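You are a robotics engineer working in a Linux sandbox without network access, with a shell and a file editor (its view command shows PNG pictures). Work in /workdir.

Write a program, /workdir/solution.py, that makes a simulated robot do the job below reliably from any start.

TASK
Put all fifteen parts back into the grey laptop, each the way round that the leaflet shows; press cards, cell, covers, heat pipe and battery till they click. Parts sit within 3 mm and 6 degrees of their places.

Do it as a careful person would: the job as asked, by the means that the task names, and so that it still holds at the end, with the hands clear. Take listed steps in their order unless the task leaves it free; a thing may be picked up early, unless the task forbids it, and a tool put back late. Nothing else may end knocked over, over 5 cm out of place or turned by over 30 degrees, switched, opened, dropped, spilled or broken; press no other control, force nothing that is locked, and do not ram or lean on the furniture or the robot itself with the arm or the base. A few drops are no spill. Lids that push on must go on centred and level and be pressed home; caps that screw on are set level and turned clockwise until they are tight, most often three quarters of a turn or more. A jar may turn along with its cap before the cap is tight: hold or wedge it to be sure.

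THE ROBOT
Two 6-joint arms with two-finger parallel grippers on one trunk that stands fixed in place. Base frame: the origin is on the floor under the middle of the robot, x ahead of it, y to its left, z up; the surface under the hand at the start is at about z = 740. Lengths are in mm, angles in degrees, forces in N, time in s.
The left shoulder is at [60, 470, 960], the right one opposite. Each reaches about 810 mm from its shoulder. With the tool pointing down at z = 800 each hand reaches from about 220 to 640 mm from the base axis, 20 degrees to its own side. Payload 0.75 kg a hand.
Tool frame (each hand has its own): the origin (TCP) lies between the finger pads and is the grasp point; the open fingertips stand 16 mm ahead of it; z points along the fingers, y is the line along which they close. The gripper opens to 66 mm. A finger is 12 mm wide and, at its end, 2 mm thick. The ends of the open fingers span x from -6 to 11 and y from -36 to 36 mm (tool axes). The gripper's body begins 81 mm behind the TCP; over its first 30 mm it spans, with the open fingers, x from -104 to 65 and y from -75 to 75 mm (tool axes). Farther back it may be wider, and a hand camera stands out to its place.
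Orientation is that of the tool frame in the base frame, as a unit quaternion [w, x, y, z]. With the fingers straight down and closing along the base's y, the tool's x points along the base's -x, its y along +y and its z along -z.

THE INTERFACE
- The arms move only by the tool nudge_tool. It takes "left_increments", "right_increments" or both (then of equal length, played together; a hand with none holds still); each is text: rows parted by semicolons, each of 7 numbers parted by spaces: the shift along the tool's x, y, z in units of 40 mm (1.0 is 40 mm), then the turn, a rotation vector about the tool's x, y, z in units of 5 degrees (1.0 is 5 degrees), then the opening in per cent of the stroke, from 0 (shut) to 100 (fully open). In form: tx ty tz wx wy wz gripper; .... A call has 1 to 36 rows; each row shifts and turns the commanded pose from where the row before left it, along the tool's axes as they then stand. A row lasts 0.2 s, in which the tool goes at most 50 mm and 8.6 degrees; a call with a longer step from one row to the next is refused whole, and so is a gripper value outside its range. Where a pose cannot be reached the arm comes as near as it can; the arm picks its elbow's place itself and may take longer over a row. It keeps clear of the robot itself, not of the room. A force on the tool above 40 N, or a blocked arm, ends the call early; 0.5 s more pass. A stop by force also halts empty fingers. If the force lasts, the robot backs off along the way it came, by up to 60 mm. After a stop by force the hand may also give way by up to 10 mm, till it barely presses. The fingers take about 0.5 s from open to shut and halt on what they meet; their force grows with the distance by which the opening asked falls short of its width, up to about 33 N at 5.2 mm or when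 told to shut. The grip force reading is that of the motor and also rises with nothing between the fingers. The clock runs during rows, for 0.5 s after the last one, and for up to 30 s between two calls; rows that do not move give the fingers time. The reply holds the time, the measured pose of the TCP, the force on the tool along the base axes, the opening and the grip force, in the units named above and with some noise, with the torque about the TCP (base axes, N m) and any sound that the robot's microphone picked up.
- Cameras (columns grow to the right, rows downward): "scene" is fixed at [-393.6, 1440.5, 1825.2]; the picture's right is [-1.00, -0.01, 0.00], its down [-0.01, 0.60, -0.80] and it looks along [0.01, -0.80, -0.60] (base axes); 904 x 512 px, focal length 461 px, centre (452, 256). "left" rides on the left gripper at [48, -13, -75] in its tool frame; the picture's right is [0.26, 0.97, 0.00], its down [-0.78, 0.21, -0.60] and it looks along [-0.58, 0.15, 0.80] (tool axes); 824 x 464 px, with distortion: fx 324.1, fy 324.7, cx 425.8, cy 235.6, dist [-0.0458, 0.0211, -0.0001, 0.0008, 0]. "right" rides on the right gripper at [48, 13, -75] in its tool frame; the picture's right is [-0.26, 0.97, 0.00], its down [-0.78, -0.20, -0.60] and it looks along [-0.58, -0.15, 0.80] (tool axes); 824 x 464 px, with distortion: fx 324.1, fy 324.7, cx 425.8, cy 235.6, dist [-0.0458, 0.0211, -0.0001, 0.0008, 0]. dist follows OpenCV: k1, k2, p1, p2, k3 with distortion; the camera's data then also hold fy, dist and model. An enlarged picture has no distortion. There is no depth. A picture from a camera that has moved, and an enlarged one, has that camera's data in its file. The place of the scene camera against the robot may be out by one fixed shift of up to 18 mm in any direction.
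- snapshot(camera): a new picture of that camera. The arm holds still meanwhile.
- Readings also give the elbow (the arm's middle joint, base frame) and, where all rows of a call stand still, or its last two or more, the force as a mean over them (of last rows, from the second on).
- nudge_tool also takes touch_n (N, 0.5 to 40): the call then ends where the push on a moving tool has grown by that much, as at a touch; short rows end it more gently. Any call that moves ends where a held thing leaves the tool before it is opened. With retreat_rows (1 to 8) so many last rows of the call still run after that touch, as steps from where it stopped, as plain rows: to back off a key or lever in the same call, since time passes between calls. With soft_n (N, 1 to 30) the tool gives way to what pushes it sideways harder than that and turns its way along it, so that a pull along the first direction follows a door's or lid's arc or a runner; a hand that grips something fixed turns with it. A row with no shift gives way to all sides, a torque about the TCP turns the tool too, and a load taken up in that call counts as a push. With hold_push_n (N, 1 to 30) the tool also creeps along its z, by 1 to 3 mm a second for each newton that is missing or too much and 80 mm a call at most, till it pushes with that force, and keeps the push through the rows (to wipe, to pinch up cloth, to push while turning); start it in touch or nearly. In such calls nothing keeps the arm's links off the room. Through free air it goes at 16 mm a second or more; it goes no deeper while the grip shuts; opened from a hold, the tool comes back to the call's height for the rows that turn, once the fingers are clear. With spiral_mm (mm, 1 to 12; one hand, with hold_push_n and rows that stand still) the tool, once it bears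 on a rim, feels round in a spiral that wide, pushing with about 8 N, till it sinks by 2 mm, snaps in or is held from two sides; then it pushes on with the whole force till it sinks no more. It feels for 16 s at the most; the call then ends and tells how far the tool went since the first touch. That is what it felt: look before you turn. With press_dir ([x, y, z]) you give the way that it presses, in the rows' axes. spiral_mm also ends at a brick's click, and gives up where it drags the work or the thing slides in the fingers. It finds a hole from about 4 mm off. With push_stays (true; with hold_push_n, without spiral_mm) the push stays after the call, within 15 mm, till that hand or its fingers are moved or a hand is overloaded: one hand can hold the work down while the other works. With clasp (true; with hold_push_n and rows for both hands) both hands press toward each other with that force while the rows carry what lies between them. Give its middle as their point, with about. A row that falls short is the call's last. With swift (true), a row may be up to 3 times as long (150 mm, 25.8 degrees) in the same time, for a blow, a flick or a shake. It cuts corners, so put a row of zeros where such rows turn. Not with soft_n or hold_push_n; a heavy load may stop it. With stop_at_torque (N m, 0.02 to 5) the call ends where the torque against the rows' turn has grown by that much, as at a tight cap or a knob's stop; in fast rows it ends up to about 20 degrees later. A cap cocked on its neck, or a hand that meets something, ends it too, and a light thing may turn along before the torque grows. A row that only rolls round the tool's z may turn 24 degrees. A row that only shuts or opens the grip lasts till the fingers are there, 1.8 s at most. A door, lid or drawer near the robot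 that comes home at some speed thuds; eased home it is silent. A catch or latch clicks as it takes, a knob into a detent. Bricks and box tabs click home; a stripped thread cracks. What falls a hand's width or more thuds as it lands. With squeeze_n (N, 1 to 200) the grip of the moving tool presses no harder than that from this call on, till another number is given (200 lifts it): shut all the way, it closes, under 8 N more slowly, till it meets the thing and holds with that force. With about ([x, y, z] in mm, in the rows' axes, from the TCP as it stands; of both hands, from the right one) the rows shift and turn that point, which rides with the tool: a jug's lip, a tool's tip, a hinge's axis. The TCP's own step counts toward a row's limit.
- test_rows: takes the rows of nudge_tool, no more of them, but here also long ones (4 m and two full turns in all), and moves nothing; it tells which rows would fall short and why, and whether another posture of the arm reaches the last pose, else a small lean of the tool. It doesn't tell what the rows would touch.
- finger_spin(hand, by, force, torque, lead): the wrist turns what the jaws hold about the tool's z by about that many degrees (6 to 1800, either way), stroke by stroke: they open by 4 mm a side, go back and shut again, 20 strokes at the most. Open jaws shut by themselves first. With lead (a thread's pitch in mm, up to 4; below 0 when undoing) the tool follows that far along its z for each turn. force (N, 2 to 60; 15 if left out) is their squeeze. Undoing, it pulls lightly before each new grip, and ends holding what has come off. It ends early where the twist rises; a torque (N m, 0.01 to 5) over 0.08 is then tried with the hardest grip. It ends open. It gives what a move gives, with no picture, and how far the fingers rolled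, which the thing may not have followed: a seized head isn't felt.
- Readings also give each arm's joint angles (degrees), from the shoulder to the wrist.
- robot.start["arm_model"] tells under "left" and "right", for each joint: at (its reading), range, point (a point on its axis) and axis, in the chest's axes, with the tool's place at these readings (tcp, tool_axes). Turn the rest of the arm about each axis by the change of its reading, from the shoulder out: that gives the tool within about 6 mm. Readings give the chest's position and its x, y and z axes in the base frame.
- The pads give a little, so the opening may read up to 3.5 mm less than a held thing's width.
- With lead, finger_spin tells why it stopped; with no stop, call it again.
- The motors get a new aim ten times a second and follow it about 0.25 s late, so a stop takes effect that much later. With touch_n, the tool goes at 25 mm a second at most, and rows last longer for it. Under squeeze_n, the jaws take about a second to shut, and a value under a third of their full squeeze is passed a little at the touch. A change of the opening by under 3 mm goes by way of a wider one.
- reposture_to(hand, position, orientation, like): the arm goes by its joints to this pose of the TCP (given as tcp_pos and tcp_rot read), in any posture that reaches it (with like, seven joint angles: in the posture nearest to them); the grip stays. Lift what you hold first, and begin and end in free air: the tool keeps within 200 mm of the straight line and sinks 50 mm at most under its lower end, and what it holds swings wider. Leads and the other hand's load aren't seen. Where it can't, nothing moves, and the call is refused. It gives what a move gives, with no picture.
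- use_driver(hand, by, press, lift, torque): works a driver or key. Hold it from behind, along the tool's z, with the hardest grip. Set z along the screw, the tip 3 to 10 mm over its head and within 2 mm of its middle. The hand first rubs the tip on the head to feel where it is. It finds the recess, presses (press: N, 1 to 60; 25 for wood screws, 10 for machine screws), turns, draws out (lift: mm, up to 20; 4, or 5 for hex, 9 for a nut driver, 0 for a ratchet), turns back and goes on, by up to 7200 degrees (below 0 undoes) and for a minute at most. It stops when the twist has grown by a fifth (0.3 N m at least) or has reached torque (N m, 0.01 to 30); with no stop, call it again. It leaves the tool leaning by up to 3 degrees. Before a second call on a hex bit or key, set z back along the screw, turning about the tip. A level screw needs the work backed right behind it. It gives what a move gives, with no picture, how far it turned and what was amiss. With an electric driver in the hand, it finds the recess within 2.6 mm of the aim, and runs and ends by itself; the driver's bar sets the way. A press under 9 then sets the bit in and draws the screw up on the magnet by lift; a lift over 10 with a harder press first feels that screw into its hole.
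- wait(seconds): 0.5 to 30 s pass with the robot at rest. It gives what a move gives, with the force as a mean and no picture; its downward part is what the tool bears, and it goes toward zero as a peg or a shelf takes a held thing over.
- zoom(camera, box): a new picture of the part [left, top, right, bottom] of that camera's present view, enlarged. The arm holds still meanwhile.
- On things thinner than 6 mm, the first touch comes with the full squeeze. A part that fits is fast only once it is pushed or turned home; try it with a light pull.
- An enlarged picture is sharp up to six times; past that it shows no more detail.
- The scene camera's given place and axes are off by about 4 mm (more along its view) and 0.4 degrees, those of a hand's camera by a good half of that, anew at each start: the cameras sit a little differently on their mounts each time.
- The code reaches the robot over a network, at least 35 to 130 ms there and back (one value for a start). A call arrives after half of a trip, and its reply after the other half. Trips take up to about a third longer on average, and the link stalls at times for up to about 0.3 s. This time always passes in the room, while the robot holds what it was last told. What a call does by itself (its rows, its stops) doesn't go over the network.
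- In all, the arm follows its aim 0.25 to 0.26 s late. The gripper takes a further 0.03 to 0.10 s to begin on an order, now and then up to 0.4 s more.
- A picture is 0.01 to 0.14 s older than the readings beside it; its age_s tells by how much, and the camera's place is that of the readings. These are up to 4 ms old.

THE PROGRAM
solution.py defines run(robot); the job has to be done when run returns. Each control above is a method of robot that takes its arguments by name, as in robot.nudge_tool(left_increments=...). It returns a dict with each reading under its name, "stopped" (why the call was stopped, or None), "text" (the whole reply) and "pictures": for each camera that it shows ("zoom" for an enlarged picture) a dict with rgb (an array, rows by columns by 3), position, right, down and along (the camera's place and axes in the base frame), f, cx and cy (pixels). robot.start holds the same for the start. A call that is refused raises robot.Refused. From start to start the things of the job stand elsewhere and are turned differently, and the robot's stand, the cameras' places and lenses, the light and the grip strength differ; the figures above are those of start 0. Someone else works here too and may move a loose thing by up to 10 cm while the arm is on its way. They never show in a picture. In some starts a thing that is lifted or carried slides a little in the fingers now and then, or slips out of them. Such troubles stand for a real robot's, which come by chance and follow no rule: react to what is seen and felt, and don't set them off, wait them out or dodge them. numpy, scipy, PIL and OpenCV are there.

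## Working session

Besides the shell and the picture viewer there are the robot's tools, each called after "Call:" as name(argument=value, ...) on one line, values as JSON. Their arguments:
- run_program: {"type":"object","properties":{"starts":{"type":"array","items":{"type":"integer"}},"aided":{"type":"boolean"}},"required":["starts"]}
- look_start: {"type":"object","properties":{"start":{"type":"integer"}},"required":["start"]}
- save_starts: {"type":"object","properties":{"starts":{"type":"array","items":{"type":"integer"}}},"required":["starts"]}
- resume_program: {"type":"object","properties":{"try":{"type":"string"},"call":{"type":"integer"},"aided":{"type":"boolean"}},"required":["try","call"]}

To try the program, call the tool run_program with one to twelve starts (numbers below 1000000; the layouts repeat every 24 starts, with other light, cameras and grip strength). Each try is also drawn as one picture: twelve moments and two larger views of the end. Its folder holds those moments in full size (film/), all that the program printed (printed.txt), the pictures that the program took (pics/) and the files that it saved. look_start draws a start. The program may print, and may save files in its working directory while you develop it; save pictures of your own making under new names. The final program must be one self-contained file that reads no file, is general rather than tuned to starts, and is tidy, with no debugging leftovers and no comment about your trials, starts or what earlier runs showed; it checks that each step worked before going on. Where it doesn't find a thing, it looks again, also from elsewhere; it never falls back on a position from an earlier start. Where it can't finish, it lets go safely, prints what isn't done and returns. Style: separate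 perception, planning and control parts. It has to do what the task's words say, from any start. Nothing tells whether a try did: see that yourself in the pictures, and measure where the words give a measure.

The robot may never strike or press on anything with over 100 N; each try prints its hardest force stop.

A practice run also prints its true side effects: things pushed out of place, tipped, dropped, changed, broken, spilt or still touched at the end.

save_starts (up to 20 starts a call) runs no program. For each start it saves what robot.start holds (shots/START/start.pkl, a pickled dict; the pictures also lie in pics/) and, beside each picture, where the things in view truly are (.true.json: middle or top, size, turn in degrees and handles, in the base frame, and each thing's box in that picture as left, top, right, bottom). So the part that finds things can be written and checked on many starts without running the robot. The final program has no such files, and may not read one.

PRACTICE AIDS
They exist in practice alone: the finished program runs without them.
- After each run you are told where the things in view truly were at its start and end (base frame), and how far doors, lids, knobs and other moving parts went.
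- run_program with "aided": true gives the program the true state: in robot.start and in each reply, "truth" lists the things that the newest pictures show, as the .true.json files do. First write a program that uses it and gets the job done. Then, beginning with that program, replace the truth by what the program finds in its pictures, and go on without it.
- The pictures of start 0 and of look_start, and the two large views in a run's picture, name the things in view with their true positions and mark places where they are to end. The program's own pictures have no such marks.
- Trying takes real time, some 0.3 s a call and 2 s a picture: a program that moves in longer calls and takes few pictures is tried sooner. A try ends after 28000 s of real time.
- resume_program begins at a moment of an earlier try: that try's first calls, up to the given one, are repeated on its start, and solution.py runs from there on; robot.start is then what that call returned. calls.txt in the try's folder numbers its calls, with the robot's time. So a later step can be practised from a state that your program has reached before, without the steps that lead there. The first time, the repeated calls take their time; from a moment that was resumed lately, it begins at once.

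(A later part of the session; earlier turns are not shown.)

View /workdir/runs/010_start11/film.png

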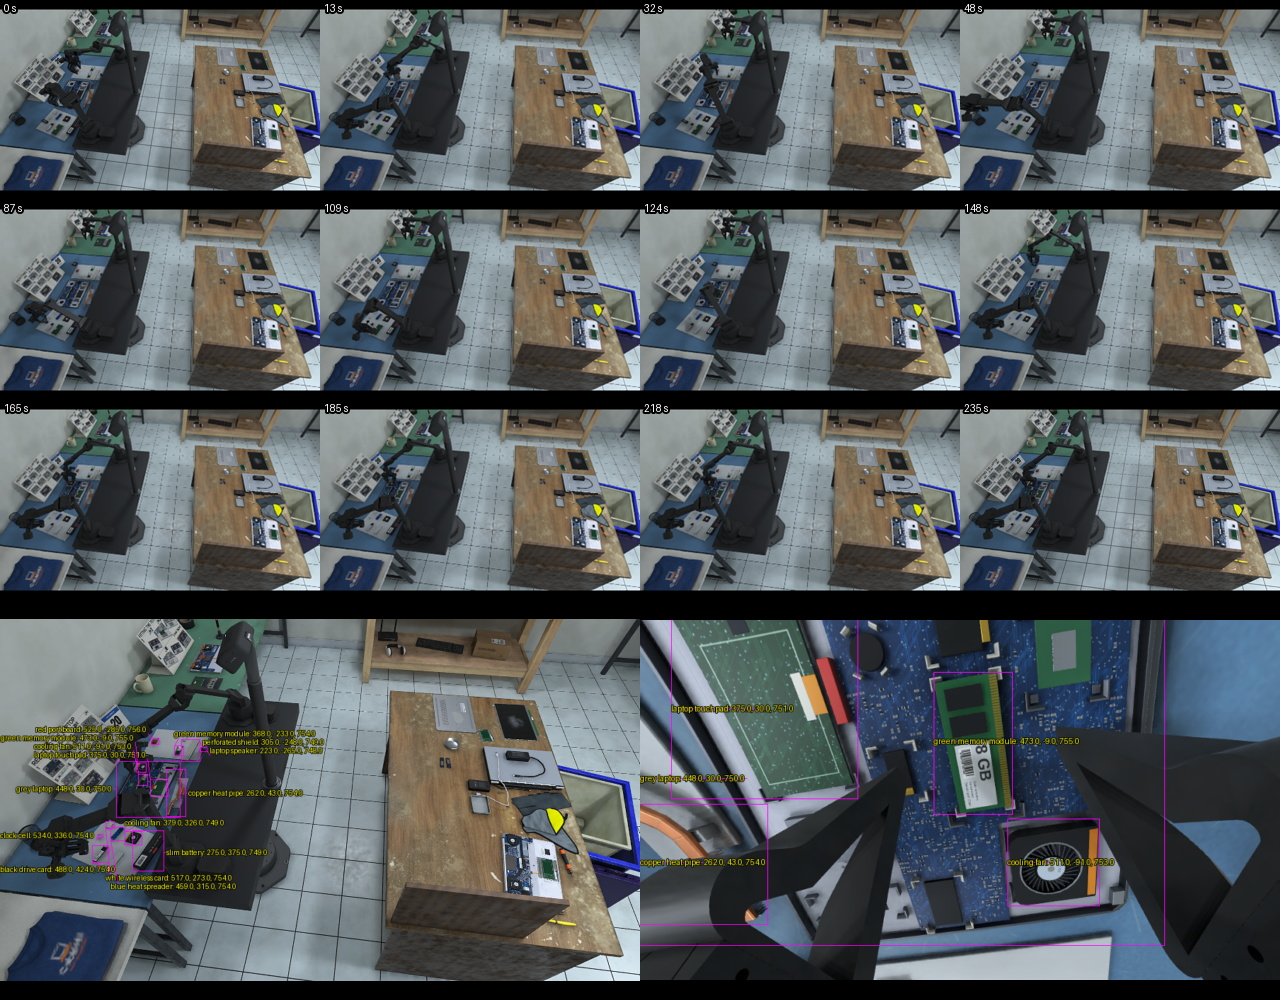

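```bash
cd /workdir; cat src/00_head.py src/10_models.py
```

```text
"""Refit the fifteen parts of an opened laptop with a two-armed robot.

Layout: geometry, models, perception, planning, control, the job.
Lengths are in mm and angles in degrees. A pose is a 4x4 matrix; a_b maps frame b into frame a.
"""
import functools
import itertools
import math
from dataclasses import dataclass, field

import cv2
import numpy as np
import scipy.fft
from scipy.optimize import least_squares
from scipy.spatial.transform import Rotation


class Trouble(Exception):
    """A step did not work out."""


# ---------------------------------------------------------------- geometry

def pose(position=(0, 0, 0), rotation=None):
    matrix = np.eye(4)
    matrix[:3, 3] = position
    if rotation is not None:
        matrix[:3, :3] = rotation
    return matrix


def shift(x=0.0, y=0.0, z=0.0):
    return pose((x, y, z))


def turn(x=0.0, y=0.0, z=0.0):
    """The pose that turns by the rotation vector (x, y, z)."""
    return pose(rotation=Rotation.from_rotvec([x, y, z], degrees=True).as_matrix())


def inv(a):
    return pose(-a[:3, :3].T @ a[:3, 3], a[:3, :3].T)


def apply(a, points):
    return np.asarray(points, float) @ a[:3, :3].T + a[:3, 3]


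def rotvec(a):
    return Rotation.from_matrix(a[:3, :3]).as_rotvec(degrees=True)


def yaw_of(a):
    return np.degrees(np.arctan2(a[1, 0] - a[0, 1], a[0, 0] + a[1, 1]))


def tilt_of(a):
    return np.degrees(np.arccos(np.clip(a[2, 2], -1, 1)))


def levelled(a):
    return shift(*a[:3, 3]) @ turn(z=yaw_of(a))


def wrap(angle, period=360.0):
    return (angle + period / 2) % period - period / 2


def norm(vector):
    return float(np.linalg.norm(vector))


# ---------------------------------------------------------------- models

BLACK, GREY, PALE, WHITE = (44, 44, 46), (120, 122, 125), (178, 178, 174), (215, 215, 218)
GOLD, ORANGE, RED, COPPER = (205, 165, 60), (225, 140, 35), (190, 50, 48), (190, 115, 68)
GREEN, DARK_GREEN, BLUE, NAVY = (35, 110, 60), (45, 85, 52), (25, 75, 150), (48, 78, 130)


@dataclass
class Prism:
    """An upright piece of one colour with a convex, anticlockwise outline."""
    outline: np.ndarray
    low: float
    high: float
    colour: tuple
    traced: bool = True

    def corners(self):
        return np.vstack([np.c_[self.outline, np.full(len(self.outline), z)] for z in (self.high, self.low)])

    def moved(self, by):
        outline = apply(levelled(by), np.c_[self.outline, np.zeros(len(self.outline))])[:, :2]
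        return Prism(outline, self.low + by[2, 3], self.high + by[2, 3], self.colour, self.traced)


def block(x0, x1, y0, y1, low, high, colour, traced=True):
    (x0, x1), (y0, y1) = sorted((x0, x1)), sorted((y0, y1))
    return Prism(np.array([[x0, y0], [x1, y0], [x1, y1], [x0, y1]], float), low, high, colour, traced)


def disc(x, y, radius, low, high, colour):
    angles = np.linspace(0, 2 * np.pi, int(8 + 2 * radius), endpoint=False)
    return Prism(np.c_[x + radius * np.cos(angles), y + radius * np.sin(angles)], low, high, colour)


def strip(line, width, low, high, colour):
    """The prisms of a band that follows a line of points."""
    line = np.array(line, float)
    steps = np.diff(line, axis=0)
    normals = steps[:, ::-1] * [-1, 1] / np.linalg.norm(steps, axis=1, keepdims=True)
    before, after = np.vstack([normals[:1], normals]), np.vstack([normals, normals[-1:]])
    out = width / 2 * (before + after) / (1 + (before * after).sum(1, keepdims=True))
    return [Prism(np.array([line[k] - out[k], line[k + 1] - out[k + 1], line[k + 1] + out[k + 1], line[k] + out[k]]),
                  low, high, colour) for k in range(len(steps))]


@dataclass
class Hold:
    """Two opposite sides by which a part can be gripped."""
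    width: float
    span: float             # how far from their middle
    height: float           # of the fingertips over the part's foot
    heading: float = 0.0    # the direction in which the sides run
    middle: tuple = (0.0, 0.0)
    cost: float = 0.0


@dataclass(eq=False)
class Model:
    """A thing's shape in its own frame: x to the right and y away as it lies in the laptop, z up from its foot."""
    name: str
    size: tuple
    prisms: list
    holds: tuple = ()
    period: float = 360.0    # the turn after which it looks the same; 0 if it is round

    @property
    def radius(self):
        return math.hypot(*self.size[:2]) / 2


TOUCHPAD = Model('touchpad', (96, 54, 4), [
    block(-48, 48, -27, 27, 0, 2.4, DARK_GREEN), block(-11, 11, 15, 20, 2.4, 4, WHITE),
    block(-9, 9, 20, 27, 2.4, 2.8, ORANGE), block(-38.5, -30.5, -4, 4, 2.4, 3.4, BLACK)], [Hold(54, 28, -0.8)])
SPEAKER = Model('speaker', (24, 62, 10), [
    block(-12, 12, -31, 31, 0, 9.6, BLACK), block(-8, 8, -17.3, 17.3, 9.6, 9.8, GREY),
    *[disc(0, y, 4.3, 9.6, 10, (60, 100, 190)) for y in (-25.5, 25.5)]], [Hold(24, 12, 4, 90), Hold(62, 0, 4, cost=4)], 180)
FAN = Model('fan', (54, 54, 9), [
    Prism(np.array([[-20, -27], [20, -27], [25, -25], [27, -20], [27, 27], [-27, 27], [-27, -20], [-25, -25]], float),
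          0, 8.8, BLACK),
    block(-25.5, 25.5, 21.5, 27, 8.8, 9, ORANGE), disc(0, -2, 9, 8.9, 9, (170, 182, 190))],
    [Hold(54, 0, 4), Hold(54, 0, 4, 90)])
MEMORY = Model('memory module', (70, 30, 4), [
    block(-35, 35, -15, 15, 0, 2.4, GREEN), block(-34.5, 34.5, 11, 15, 2.4, 2.5, GOLD),
    block(-31, -21, -11, 7, 2.4, 3.8, BLACK), block(-18, -8, -11, 7, 2.4, 3.8, BLACK),
    block(-3.5, 33, -11, 7, 3.7, 3.8, WHITE)], [Hold(30, 20, -1)])
PORT_BOARD = Model('port board', (44, 30, 8), [
    block(-22, 22, -15, 15, 0, 2.4, RED), block(-16, -7, -4.5, 4.5, 2.4, 3.6, BLACK),
    block(8, 22, 1, 14, 2.4, 8, (150, 150, 148)), block(8, 22, -14, -1, 2.4, 8, (150, 150, 148))],
    [Hold(30, 6, -1), Hold(44, 0, -1, 90)])
WIRELESS = Model('wireless card', (30, 22, 4), [
    block(-15, 15, -11, 11, 0, 2.4, (190, 186, 172)), block(-12, 9, -9.3, 9.3, 2.4, 4, WHITE),
    block(11.5, 15, -10.5, 10.5, 2.4, 2.5, GOLD)], [Hold(22, 0, -1), Hold(30, 0, -1, 90)])
CELL = Model('clock cell', (20, 20, 3.2), [disc(0, 0, 10, 0, 3.2, (140, 141, 142))], [Hold(20, 0, -1)], 0)
DRIVE = Model('drive card', (80, 22, 4), [
    block(-40, 40, -11, 11, 0, 2.4, BLACK), block(-37.5, 15, -10, 10, 3.7, 3.8, WHITE),
    block(36, 40, -10.5, 10.5, 2.4, 2.5, GOLD)], [Hold(22, 10, -1, middle=(-4, 0))])
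SHIELD = Model('shield', (160, 40, 8), [
    block(-80, 80, -20, 20, 0, 8, PALE),
    *[disc(6.4 * k, y, 1, 8, 8.01, BLACK) for k in range(-11, 12) for y in (-10, 0, 10)]], [Hold(40, 50, 3)], 180)
SPREADER = Model('heat spreader', (66, 22, 5), [
    block(-33, 33, -11, 11, 0, 1.8, (10, 35, 80)),
    *[block(-33, 33, y - 1, y + 1, 1.8, 5, BLUE) for y in (-10, -5, 0, 5, 10)]], [Hold(22, 10, 0)], 180)
PIPE_LINE = [(30.5, 0), (40.5, 3), (67, 23.5), (78, 26.5), (146, 26.5)]
HEAT_PIPE = Model('heat pipe', (293, 52, 10), [
    block(-22, 22, -18, 18, 0, 3, COPPER),
    *strip([(-x, y) for x, y in PIPE_LINE[::-1]] + PIPE_LINE, 10, 5, 9, COPPER)], [Hold(36, 6, -0.8), Hold(10, 26, 4, cost=1)])
BATTERY = Model('battery', (196, 56, 9), [
    block(-98, 98, -28, 28, 0, 8.8, BLACK), block(-15, 15, 19, 28, 8.8, 9, RED),
    block(35, 88, -21, 9.5, 8.8, 8.9, PALE)], [Hold(56, 0, 3)])

FLOOR, PAD = -2.3, 1.95
LAPTOP = Model('laptop', (340, 241, 20), [
    block(-165, 165, -112, 112, FLOOR, FLOOR, (190, 190, 200), traced=False),
    block(-167.1, 167.1, -32.7, 34.5, FLOOR, 0, NAVY), block(-86.6, 86.6, 30, 109.3, FLOOR, 0, NAVY),
    block(-48, 48, -97, -43, FLOOR, FLOOR + 0.1, (62, 62, 64)), block(-15, 15, -39.7, -33.7, FLOOR, 3.3, RED),
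    block(-15, 15, 64, 90, 0, 0.5, (55, 135, 85)), block(-8.1, 8.1, 71.3, 82.6, 0.5, 1.1, (160, 162, 168)),
    block(-143, -66.6, -21.65, -9.7, 0, PAD, BLACK), block(-71.1, -66.75, -21.4, -9.9, PAD, PAD + 0.1, GOLD),
    block(33.3, 59.4, -21.65, -9.7, 0, PAD, BLACK), block(54.8, 59.1, -21.4, -9.9, PAD, PAD + 0.1, GOLD),
    disc(-14.1, -15.6, 8.15, 0, PAD, BLACK), block(122, 162, -19.6, 0.5, 0, PAD, BLACK),
    *[prism for s in (-1, 1) for prism in (
        disc(s * 121, 64.85, 18.9, FLOOR, FLOOR + 0.1, BLACK),
        block(s * 129, s * 145, -92, -52, FLOOR, FLOOR + 0.1, BLACK),
        block(s * 62.4, s * 96.9, -92.2, -46.2, FLOOR, 2.6, GREY),
        block(s * 6.35, s * 72.3, 18.65, 38.7, 0, PAD, BLACK),
        block(s * 9.1, s * 69.5, 38.7, 42.7, PAD, PAD + 0.1, GOLD))]])

LAPTOP_RIM = [block(-170, 170, s * 112, s * 120, FLOOR, 11, GREY) for s in (-1, 1)] + [
    block(s * 165, s * 170, -120, 120, FLOOR, 11, GREY) for s in (-1, 1)]
# The room to leave for the pen cup and the calendar that stand behind the laptop.
NEIGHBOURS = [block(-440, -315, 300, 420, 0, 150, GREY), block(325, 480, 262, 420, 0, 160, GREY)]


@dataclass(eq=False)
class Bay:
    """A part's place in the laptop."""
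    model: Model
    seat: np.ndarray        # the pose of the part there, in the laptop's frame
    guides: list            # the posts that stand round it
    presses: tuple = ()     # where on the part to press it home


def corner_guides(x, y, half_x, half_y, length, top):
    return [block(x + a * (half_x - length), x + a * (half_x + 3), y + b * (half_y - length), y + b * (half_y + 3),
                  FLOOR, top, GREY) for a in (-1, 1) for b in (-1, 1)]


def cornered_bay(model, x, y, z, length, top, presses=()):
    return Bay(model, shift(x, y, z), corner_guides(x, y, model.size[0] / 2, model.size[1] / 2, length, top), presses)


MIDDLE = ((0, 0),)
BAYS = [    # in the leaflet's order
    cornered_bay(SPEAKER, -137, -72, FLOOR, 6, 1.6), cornered_bay(SPEAKER, 137, -72, FLOOR, 6, 1.6),
    cornered_bay(TOUCHPAD, 0, -70, FLOOR, 6, 1.6),
    cornered_bay(FAN, -121, 64.9, FLOOR, 13.5, 1.6), cornered_bay(FAN, 121, 64.9, FLOOR, 13.5, 1.6),
    cornered_bay(MEMORY, -39.3, 28.7, PAD, 4, 4.3, MIDDLE), cornered_bay(MEMORY, 39.3, 28.7, PAD, 4, 4.3, MIDDLE),
    cornered_bay(PORT_BOARD, 142, -9.6, PAD, 3.5, 4.3, MIDDLE),
    cornered_bay(WIRELESS, 46.35, -15.7, PAD, 3.5, 4.3, MIDDLE),
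    Bay(CELL, shift(-14.1, -15.6, PAD), corner_guides(-14.1, -15.6, 8.5, 6, 1, 4.3), MIDDLE),
    cornered_bay(DRIVE, -104.7, -15.7, PAD, 3.5, 4.3, MIDDLE),
    cornered_bay(SHIELD, 0, 28.7, 0, 6, 4, MIDDLE),
    Bay(SPREADER, shift(-109.3, -15.7, PAD + 4), corner_guides(-109, -15.7, 25, 12, 2, 8.5), MIDDLE),
    Bay(HEAT_PIPE, shift(0, 77, PAD), corner_guides(0, 77, 22, 18, 6, 4.5), MIDDLE),
    cornered_bay(BATTERY, 0, -70, 2.6, 9, 6.3, MIDDLE)]

STROKE = 66.0
# One finger as two convex pieces, in the tool's frame with the gripper shut.
FINGER_BLADE = np.array([[9.1, 0, 15.1], [9.1, 1.55, 15.3], [-0.9, 0, 15.1], [-0.9, 1.4, 15.3], [20.9, 4.9, -40.7],
                         [20.6, 23, -38.7], [-29.8, 7.4, -75], [-29, 24, -75], [20, 24, -75], [20, 8, -75]])
FINGER_ROOT = np.array([[x, y, z] for y in (6, 22.5) for x, z in
                        ((21, -41), (26.6, -45), (32.6, -51), (35, -59), (32.6, -67), (27.6, -77), (8, -77))])


def finger_pieces(gap, pieces=(FINGER_BLADE, FINGER_ROOT)):
    return [(piece + [0, gap / 2, 0]) * [1, side, 1] for piece in pieces for side in (-1, 1)]
```

```bash
cd /workdir; cat src/20_kin.py src/30_vision.py src/35_calib.py
```

```text
# ---------------------------------------------------------------- kinematics

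UPPER_ARM, UPPER_ARM_BEND, FOREARM, HAND = 305.94, 11.31, 300.0, 199.8
SHOULDER = {'left': np.array([60.0, 470.0, 960.0]), 'right': np.array([60.0, -470.0, 960.0])}
SENSE = {'left': -1.0, 'right': 1.0}
LOWEST_JOINTS = np.array([-120.0, -80.0, 24.0, -140.0, 14.0, -174.0])
HIGHEST_JOINTS = np.array([120.0, 67.0, 170.0, 140.0, 120.0, 174.0])


def about_y(angle):
    c, s = math.cos(math.radians(angle)), math.sin(math.radians(angle))
    return np.array([[c, 0, s], [0, 1, 0], [-s, 0, c]])


def about_z(angle):
    c, s = math.cos(math.radians(angle)), math.sin(math.radians(angle))
    return np.array([[c, -s, 0], [s, c, 0], [0, 0, 1]])


def forward(side, q):
    """The tool's pose at the joint angles q."""
    sense = SENSE[side]
    waist = about_z(sense * q[0])
    upper, fore = waist @ about_y(q[1] + UPPER_ARM_BEND), waist @ about_y(q[1] + q[2])
    tool = fore @ about_z(sense * q[3]) @ about_y(q[4]) @ about_z(sense * q[5])
    return pose(SHOULDER[side] + UPPER_ARM * upper[:, 2] + FOREARM * fore[:, 2] + HAND * tool[:, 2], tool)


def inverse(side, tool):
    """The joint angles (elbow up, wrist bent down) for a pose of the tool, or None beyond reach."""
    sense = SENSE[side]
    x, y, z = tool[:3, 3] - HAND * tool[:3, 2] - SHOULDER[side]
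    cosine = (x * x + y * y + z * z - UPPER_ARM ** 2 - FOREARM ** 2) / (2 * UPPER_ARM * FOREARM)
    if abs(cosine) > 1:
        return None
    bend = math.acos(cosine)
    waist = math.degrees(math.atan2(y, x))
    upper = math.atan2(math.hypot(x, y), z) - math.atan2(FOREARM * math.sin(bend), UPPER_ARM + FOREARM * cosine)
    wrist = (about_z(waist) @ about_y(math.degrees(upper + bend))).T @ tool[:3, :3]
    return np.array([sense * waist, math.degrees(upper) - UPPER_ARM_BEND, math.degrees(bend) + UPPER_ARM_BEND,
                     sense * math.degrees(math.atan2(wrist[1, 2], wrist[0, 2])),
                     math.degrees(math.acos(min(wrist[2, 2], 1.0))),
                     sense * math.degrees(math.atan2(wrist[2, 1], -wrist[2, 0]))])


def facing(heading, pitch):
    """A downward tool with its camera toward heading, leaning so that the camera rises with pitch."""
    return pose(rotation=about_z(heading) @ np.diag([1.0, -1.0, -1.0]) @ about_y(pitch))

# ---------------------------------------------------------------- perception: pictures and edges

def camera_pose(picture):
    axes = np.array([picture['right'], picture['down'], picture['along']]).T
    return pose(picture['position'], Rotation.from_matrix(axes).as_matrix())


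def lens_matrix(picture):
    f = picture['f']
    return np.array([[f, 0, picture['cx'] - 0.5], [0, picture.get('fy', f), picture['cy'] - 0.5], [0, 0, 1]])


def project(lens, camera_thing, points):
    rays = apply(camera_thing, points) @ lens.T
    return rays[..., :2] / np.maximum(rays[..., 2:], 2.0)


def sample(image, pixels, mode=cv2.INTER_LINEAR, beyond=0):
    return cv2.remap(image, np.ascontiguousarray(pixels, np.float32), None, mode, borderValue=beyond)


def paint(image, pixels, value):
    cv2.fillConvexPoly(image, cv2.convexHull((np.clip(pixels, -8000, 8000) * 16).astype(np.int32)), value, shift=4)


class View:
    """An undistorted picture from a hand's camera, with the state of the arm that took it."""

    def __init__(self, picture, arm, joints, gap):
        self.image, self.lens = np.asarray(picture['rgb'], np.float32), lens_matrix(picture)
        self.arm, self.joints, self.gap = arm, joints, gap
        self.locate()

    def locate(self):
        """Work out the camera's pose and what the fingers hide from the arm's present calibration."""
        self.tool = forward(self.arm.side, self.joints + self.arm.offsets)
        self.camera = self.tool @ self.arm.mount
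        hidden = np.zeros(self.image.shape[:2], np.uint8)
        for piece in finger_pieces(self.gap):
            paint(hidden, project(self.lens, inv(self.arm.mount), piece), 1)
        self.hidden = cv2.dilate(hidden, np.ones((7, 7)))

    def pixels(self, world_thing, points):
        return project(self.lens, inv(self.camera) @ world_thing, points)

    def labels(self, prisms, world_thing, covers=()):
        """Per pixel, the number of the prism seen there: -1 for none, -2 where something is in the way."""
        labels = np.full(self.hidden.shape, -1, np.int16)
        for k in np.argsort([prism.high for prism in prisms], kind='stable'):
            paint(labels, self.pixels(world_thing, prisms[k].corners()), int(k))
        for model, world_cover in covers:
            for prism in model.prisms:
                paint(labels, self.pixels(world_cover, prism.corners()), -2)
        labels[self.hidden > 0] = -2
        return labels


@dataclass
class Edges:
    """Points on the edges that a thing should show in a picture."""
    points: np.ndarray
    pixels: np.ndarray
    normals: np.ndarray
    contrasts: np.ndarray   # expected colour step from outside to inside; zero where it is unknown
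    lengths: np.ndarray


def expected_edges(view, prisms, world_thing, covers=()):
    labels = view.labels(prisms, world_thing, covers)
    eye = (inv(world_thing) @ view.camera)[:3, 3]
    spacing = 3 * eye[2] / view.lens[0, 0]
    colours = np.array([prism.colour for prism in prisms], float)
    rows = []
    for k, prism in enumerate(prisms):
        if not prism.traced:
            continue
        sides = np.roll(prism.outline, -1, 0) - prism.outline
        lengths = np.linalg.norm(sides, axis=1)
        counts = np.maximum(1, lengths // spacing).astype(int)
        side = np.repeat(np.arange(len(sides)), counts)
        share = (np.arange(len(side)) - (np.cumsum(counts) - counts)[side] + 0.5) / counts[side]
        start, along = prism.outline[side], sides[side] / lengths[side, None]
        flank = ((eye[:2] - start) * along[:, ::-1] * [1, -1]).sum(1) > 0
        height = np.where(flank & (colours[k].mean() < 135), prism.low, prism.high)
        rows.append(np.c_[start + share[:, None] * sides[side], height, along, np.zeros(len(side)),
                          np.full(len(side), k), (lengths / counts)[side], flank & (height > prism.low + 0.5)])
    rows = np.vstack(rows)
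    points, owner, rim = rows[:, :3], rows[:, 6].astype(int), rows[:, 8] > 0
    pixels = view.pixels(world_thing, points)
    along = view.pixels(world_thing, points + 0.1 * rows[:, 3:6]) - pixels
    normals = along[:, ::-1] * [-1, 1] / np.linalg.norm(along, axis=1, keepdims=True).clip(1e-9)
    inner, outer, far = sample(labels, pixels[:, None] + np.array([-1.5, 2, 5])[:, None] * normals[:, None],
                               cv2.INTER_NEAREST, -2).T
    beside = np.where((rim & (outer == owner))[:, None], 0.6 * colours[owner], colours[outer.clip(0)])
    contrasts = np.where((outer >= 0)[:, None], colours[owner] - beside, 0)
    shown = (inner == owner) & (outer != -2) & (far != -2) & ((outer == -1) | (np.abs(contrasts).max(1) > 12))
    return Edges(points[shown], pixels[shown], normals[shown], contrasts[shown], rows[shown, 7])


def measure_edges(image, edges, reach):
    """How many pixels farther out each edge truly lies, and whether one was found within reach."""
    steps = np.arange(-reach - 1.5, reach + 1.6, 0.5)
    line = edges.pixels[:, None] + steps[None, :, None] * edges.normals[:, None]
    aside = (edges.normals[:, ::-1] * [1, -1])[:, None]
    profile = sum(sample(image, line + s * aside) for s in (-1, 0, 1)) / 3
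    slopes = profile[:, :-4] - profile[:, 4:]
    sizes = np.linalg.norm(edges.contrasts, axis=1, keepdims=True)
    strength = np.where(sizes > 0, np.einsum('nsc,nc->ns', slopes, edges.contrasts / sizes.clip(1e-6)),
                        np.linalg.norm(slopes, axis=2))
    before, middle, after = strength[:, :-2], strength[:, 1:-1], strength[:, 2:]
    peaks = middle * ((middle >= before) & (middle >= after)) * (1 - 0.5 * (steps[3:-3] / reach) ** 2)
    row, best = np.arange(len(peaks)), peaks.argmax(1)
    a, b, c = before[row, best], middle[row, best], after[row, best]
    return steps[best + 3] + 0.25 * (a - c) / np.minimum(a - 2 * b + c, -1e-6), peaks[row, best] > 7


def align(lens, camera_thing, edges, targets, tolerance, camera_guess, spread):
    """The pose that puts the edge points on their target pixels, held to the guess by its spread (mm, degrees)."""
    for _ in range(4):
        rays = apply(camera_thing, edges.points)
        pixels = project(lens, camera_thing, edges.points)
        misses = ((targets - pixels) * edges.normals).sum(1)
        slant = (edges.normals * (lens[:2, 2] - pixels)).sum(1)
        pull = np.c_[edges.normals * lens[0, 0], slant] / rays[:, 2:] @ camera_thing[:3, :3]
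        jacobian = np.c_[pull, np.radians(np.cross(edges.points, pull))]
        noise = np.maximum(0.12 * lens[0, 0] / rays[:, 2], tolerance / 3)
        weights = edges.lengths / 8 / noise ** 2 / (1 + (misses / tolerance) ** 2) ** 2
        back = inv(camera_thing) @ camera_guess
        step = np.linalg.solve(jacobian.T @ (jacobian * weights[:, None]) + np.diag(1 / spread ** 2),
                               jacobian.T @ (weights * misses) + np.r_[back[:3, 3], rotvec(back)] / spread ** 2)
        camera_thing = camera_thing @ shift(*step[:3]) @ turn(*step[3:])
    return camera_thing


@dataclass
class Sighting:
    pose: np.ndarray
    support: float = 0.0    # the share of the expected edges that the picture shows
    length: float = 0.0     # the length of the expected edges


def fit(view, prisms, guess, spread, reach, covers=()):
    """Refine a thing's pose by its edges, which lie within reach (mm) of where the guess puts them."""
    world_thing, spread = guess, np.array(spread, float)
    scale = view.lens[0, 0] / (inv(guess) @ view.camera)[2, 3]
    finest = max(1.5, 0.6 * scale)
    reaches = np.geomspace(max(reach * scale, finest), finest, 5)
    for pixels in np.round(2 * np.r_[reaches, finest]) / 2:
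        edges = expected_edges(view, prisms, world_thing, covers)
        if len(edges.points) < 12:
            return Sighting(guess)
        offsets, found = measure_edges(view.image, edges, pixels)
        targets = edges.pixels + np.where(found, offsets, 1e3)[:, None] * edges.normals
        world_thing = view.camera @ align(view.lens, inv(view.camera) @ world_thing, edges, targets, pixels / 2,
                                          inv(view.camera) @ guess, spread)
    shown = found & (np.abs(offsets) < 0.7 * finest)
    return Sighting(world_thing, edges.lengths[shown].sum() / edges.lengths.sum(), edges.lengths.sum())


def colour_error(view, prisms, world_thing):
    """How far the colours seen on a thing are from its model's, whatever the exposure (0 is a match)."""
    labels = view.labels(prisms, world_thing)
    ratios, weights = [], []
    for colour in {prism.colour for prism in prisms if np.ptp(prism.outline, axis=0).max() > 3}:
        seen = view.image[np.isin(labels, [k for k, prism in enumerate(prisms) if prism.colour == colour])]
        if len(seen) > 5:
            ratios.append(np.log((np.median(seen, axis=0) + 25) / (np.array(colour) + 25)))
            weights.append(len(seen) ** 0.5)
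    if not ratios:
        return 1.0
    gain = np.clip(np.average(np.mean(ratios, axis=1), weights=weights), -0.35, 0.35)
    return float(np.sqrt(np.average(((np.array(ratios) - gain) ** 2).mean(1), weights=weights)))


# ---------------------------------------------------------------- perception: search

def edge_directions(image, blur, floor):
    """Per pixel, the edge's direction at twice its angle, as a complex number no longer than 1."""
    logs = np.log(image + 25)
    slopes = cv2.Sobel(logs, cv2.CV_32F, 1, 0, scale=1 / 8) + 1j * cv2.Sobel(logs, cv2.CV_32F, 0, 1, scale=1 / 8)
    doubled = (slopes ** 2).sum(2)
    sums = cv2.GaussianBlur(np.dstack([doubled.real, doubled.imag, (np.abs(slopes) ** 2).sum(2)]), (0, 0), blur)
    return (sums[..., 0] + 1j * sums[..., 1]) / (sums[..., 2] + floor ** 2)


@functools.cache
def outline_of(model):
    """Points on a model's edges as seen from above, with their doubled directions, both as complex numbers."""
    cell = max(0.4, model.radius / 150)
    half = int(model.radius * 1.1 / cell) + 5
    image = np.full((2 * half + 1, 2 * half + 1, 3), 0 if model.prisms[0].colour[0] > 100 else 255, np.float32)
    for prism in sorted(model.prisms, key=lambda prism: prism.high):
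        if np.ptp(prism.outline, axis=0).max() > 3:
            paint(image, prism.outline / cell + half, prism.colour)
    directions = edge_directions(image, 0.7, 0.03)
    rows, columns = np.nonzero(np.abs(directions) > 0.7)
    return ((columns - half) + 1j * (rows - half)) * cell, directions[rows, columns] / len(rows)


def candidates(view, model, plane, extent, swing, count):
    """Likely poses of a model that lies on a plane, within extent of its origin and swing of its turn."""
    cell = float(np.clip(max(model.radius / 30, max(extent) / 250), 0.9, 3.0))
    halves = [int((size + model.radius) / cell) + 3 for size in extent]
    fine = 2 if cell < 2 else 3
    xs, ys = [(np.arange(2 * half * fine) - (fine - 1) / 2) * cell / fine - half * cell for half in halves]
    top = max(prism.high for prism in model.prisms) - 1
    pixels = view.pixels(plane, np.dstack([*np.meshgrid(xs, ys), np.full((len(ys), len(xs)), top)]))
    shown = cv2.erode(sample(1 - view.hidden, pixels, cv2.INTER_NEAREST), np.ones((2 * fine + 1, 2 * fine + 1)))
    field = (edge_directions(sample(view.image, pixels), 0.8 * fine, 0.035 / fine) * shown)[::fine, ::fine]
    shape = [scipy.fft.next_fast_len(n) for n in field.shape]
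    spectrum = scipy.fft.fft2(field.astype(np.complex64), shape)
    points, directions = outline_of(model)
    step, margin = np.degrees(2.2 * cell / model.radius), int(model.radius / cell)
    swing = min(swing, model.period / 2)
    peaks = []
    for angle in np.linspace(-swing, swing, 1 + 2 * math.ceil(swing / step)):
        spin = np.exp(1j * np.radians(angle))
        template, turned = np.zeros(shape, np.complex64), points * spin / cell
        np.add.at(template, (np.round(turned.imag).astype(int), np.round(turned.real).astype(int)), directions * spin ** 2)
        scores = scipy.fft.ifft2(spectrum * scipy.fft.fft2(template).conj()).real
        scores = scores[margin:field.shape[0] - margin, margin:field.shape[1] - margin]
        for _ in range(3):
            row, column = np.unravel_index(scores.argmax(), scores.shape)
            peaks.append((scores[row, column], xs[(column + margin) * fine], ys[(row + margin) * fine], angle))
            scores[max(row - 8, 0):row + 9, max(column - 8, 0):column + 9] = -1
    chosen = []
    for score, x, y, angle in sorted(peaks, reverse=True):
        if len(chosen) < count and score > 0.1 and not any(
                math.hypot(x - a, y - b) < 6 * cell and abs(wrap(angle - c, model.period or 1)) < 20 for a, b, c in chosen):
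            chosen.append((x, y, angle))
    return [plane @ shift(x, y) @ turn(z=angle) for x, y, angle in chosen]

# ---------------------------------------------------------------- perception: calibration

def finger_edges(lens, mount, gap, size):
    """The outline of both fingers near their tips, which stands dark against whatever lies behind."""
    points, normals = [], []
    for blade in finger_pieces(gap, [FINGER_BLADE]):
        pixels = project(lens, inv(mount), blade)
        hull = cv2.convexHull(pixels.astype(np.float32), returnPoints=False)[:, 0]
        for a, b in zip(hull, np.roll(hull, -1)):
            along = pixels[b] - pixels[a]
            line = np.linspace(blade[a], blade[b], int(norm(blade[b] - blade[a]) * 2) + 2)[1:-1]
            points += [point for point in line if point[2] > -15]
            normals += [np.array([along[1], -along[0]]) / norm(along)] * (len(points) - len(normals))
    points, normals = np.array(points), np.array(normals)
    pixels = project(lens, inv(mount), points)
    inside = ((pixels > 8) & (pixels < np.array(size) - 8)).all(1)
    return Edges(points[inside], pixels[inside], normals[inside], -np.ones((inside.sum(), 3)), np.ones(inside.sum()))


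def calibrate_mount(arm, views):
    """Find where the camera truly sits, from the fingers in pictures that share one framing."""
    image, lens, gap = np.mean([view.image for view in views], axis=0), views[0].lens, views[0].gap
    size, logs = image.shape[1::-1], np.log(image.mean(2) + 10)
    edges = finger_edges(lens, arm.mount, gap, size)

    def contrast(mount):
        pixels = project(lens, inv(mount), edges.points)
        sides = sample(logs, pixels[:, None] + np.array([-3, 3])[:, None] * edges.normals[:, None], beyond=np.nan)
        return np.nansum(np.minimum(sides[:, 1] - sides[:, 0], 0.5))

    trials = itertools.product(np.arange(-9, 9.1, 0.75), np.arange(-9, 9.1, 0.75), (-6, -3, 0, 3, 6))
    guess = mount = max((arm.mount @ shift(*by) for by in trials), key=contrast)
    for reach in (8, 6, 4, 3, 2, 2):
        edges = finger_edges(lens, mount, gap, size)
        offsets, found = measure_edges(image, edges, reach)
        targets = edges.pixels + np.where(found, offsets, 1e3)[:, None] * edges.normals
        mount = inv(align(lens, inv(mount), edges, targets, reach / 2, inv(guess), np.array([5, 5, 5, 0.1, 0.1, 0.1])))
    arm.mount = mount
    return found.mean()


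def calibrate_joints(arms, sightings, world_laptop):
    """Fit the arms' joint offsets and the laptop's pose to (view, camera_laptop) pairs.

    Returns the pose and, for each pair, by how many mm it disagrees.
    """
    marks = np.array([[x, y, 0] for x in (-120, 120) for y in (-80, 80)])
    spread = np.r_[np.tile([1.0, 1.0, 1.0, 3.0, 3.0, 3.0], len(arms)), 50, 50, 3, 10]

    def unpack(values):
        return dict(zip(arms, values[:-4].reshape(-1, 6))), world_laptop @ shift(*values[-4:-1]) @ turn(z=values[-1])

    def misses(values):
        offsets, laptop = unpack(values)
        return np.array([apply(forward(view.arm.side, view.joints + offsets[view.arm]) @ view.arm.mount @ seen, marks)
                         - apply(laptop, marks) for view, seen in sightings])

    best = least_squares(lambda values: np.r_[misses(values).ravel() / 1.2, values / spread],
                         np.zeros(len(spread)), loss='soft_l1').x
    offsets, laptop = unpack(best)
    for arm in arms:
        arm.offsets = offsets[arm]
    return laptop, np.linalg.norm(misses(best), axis=2).mean(1)
```

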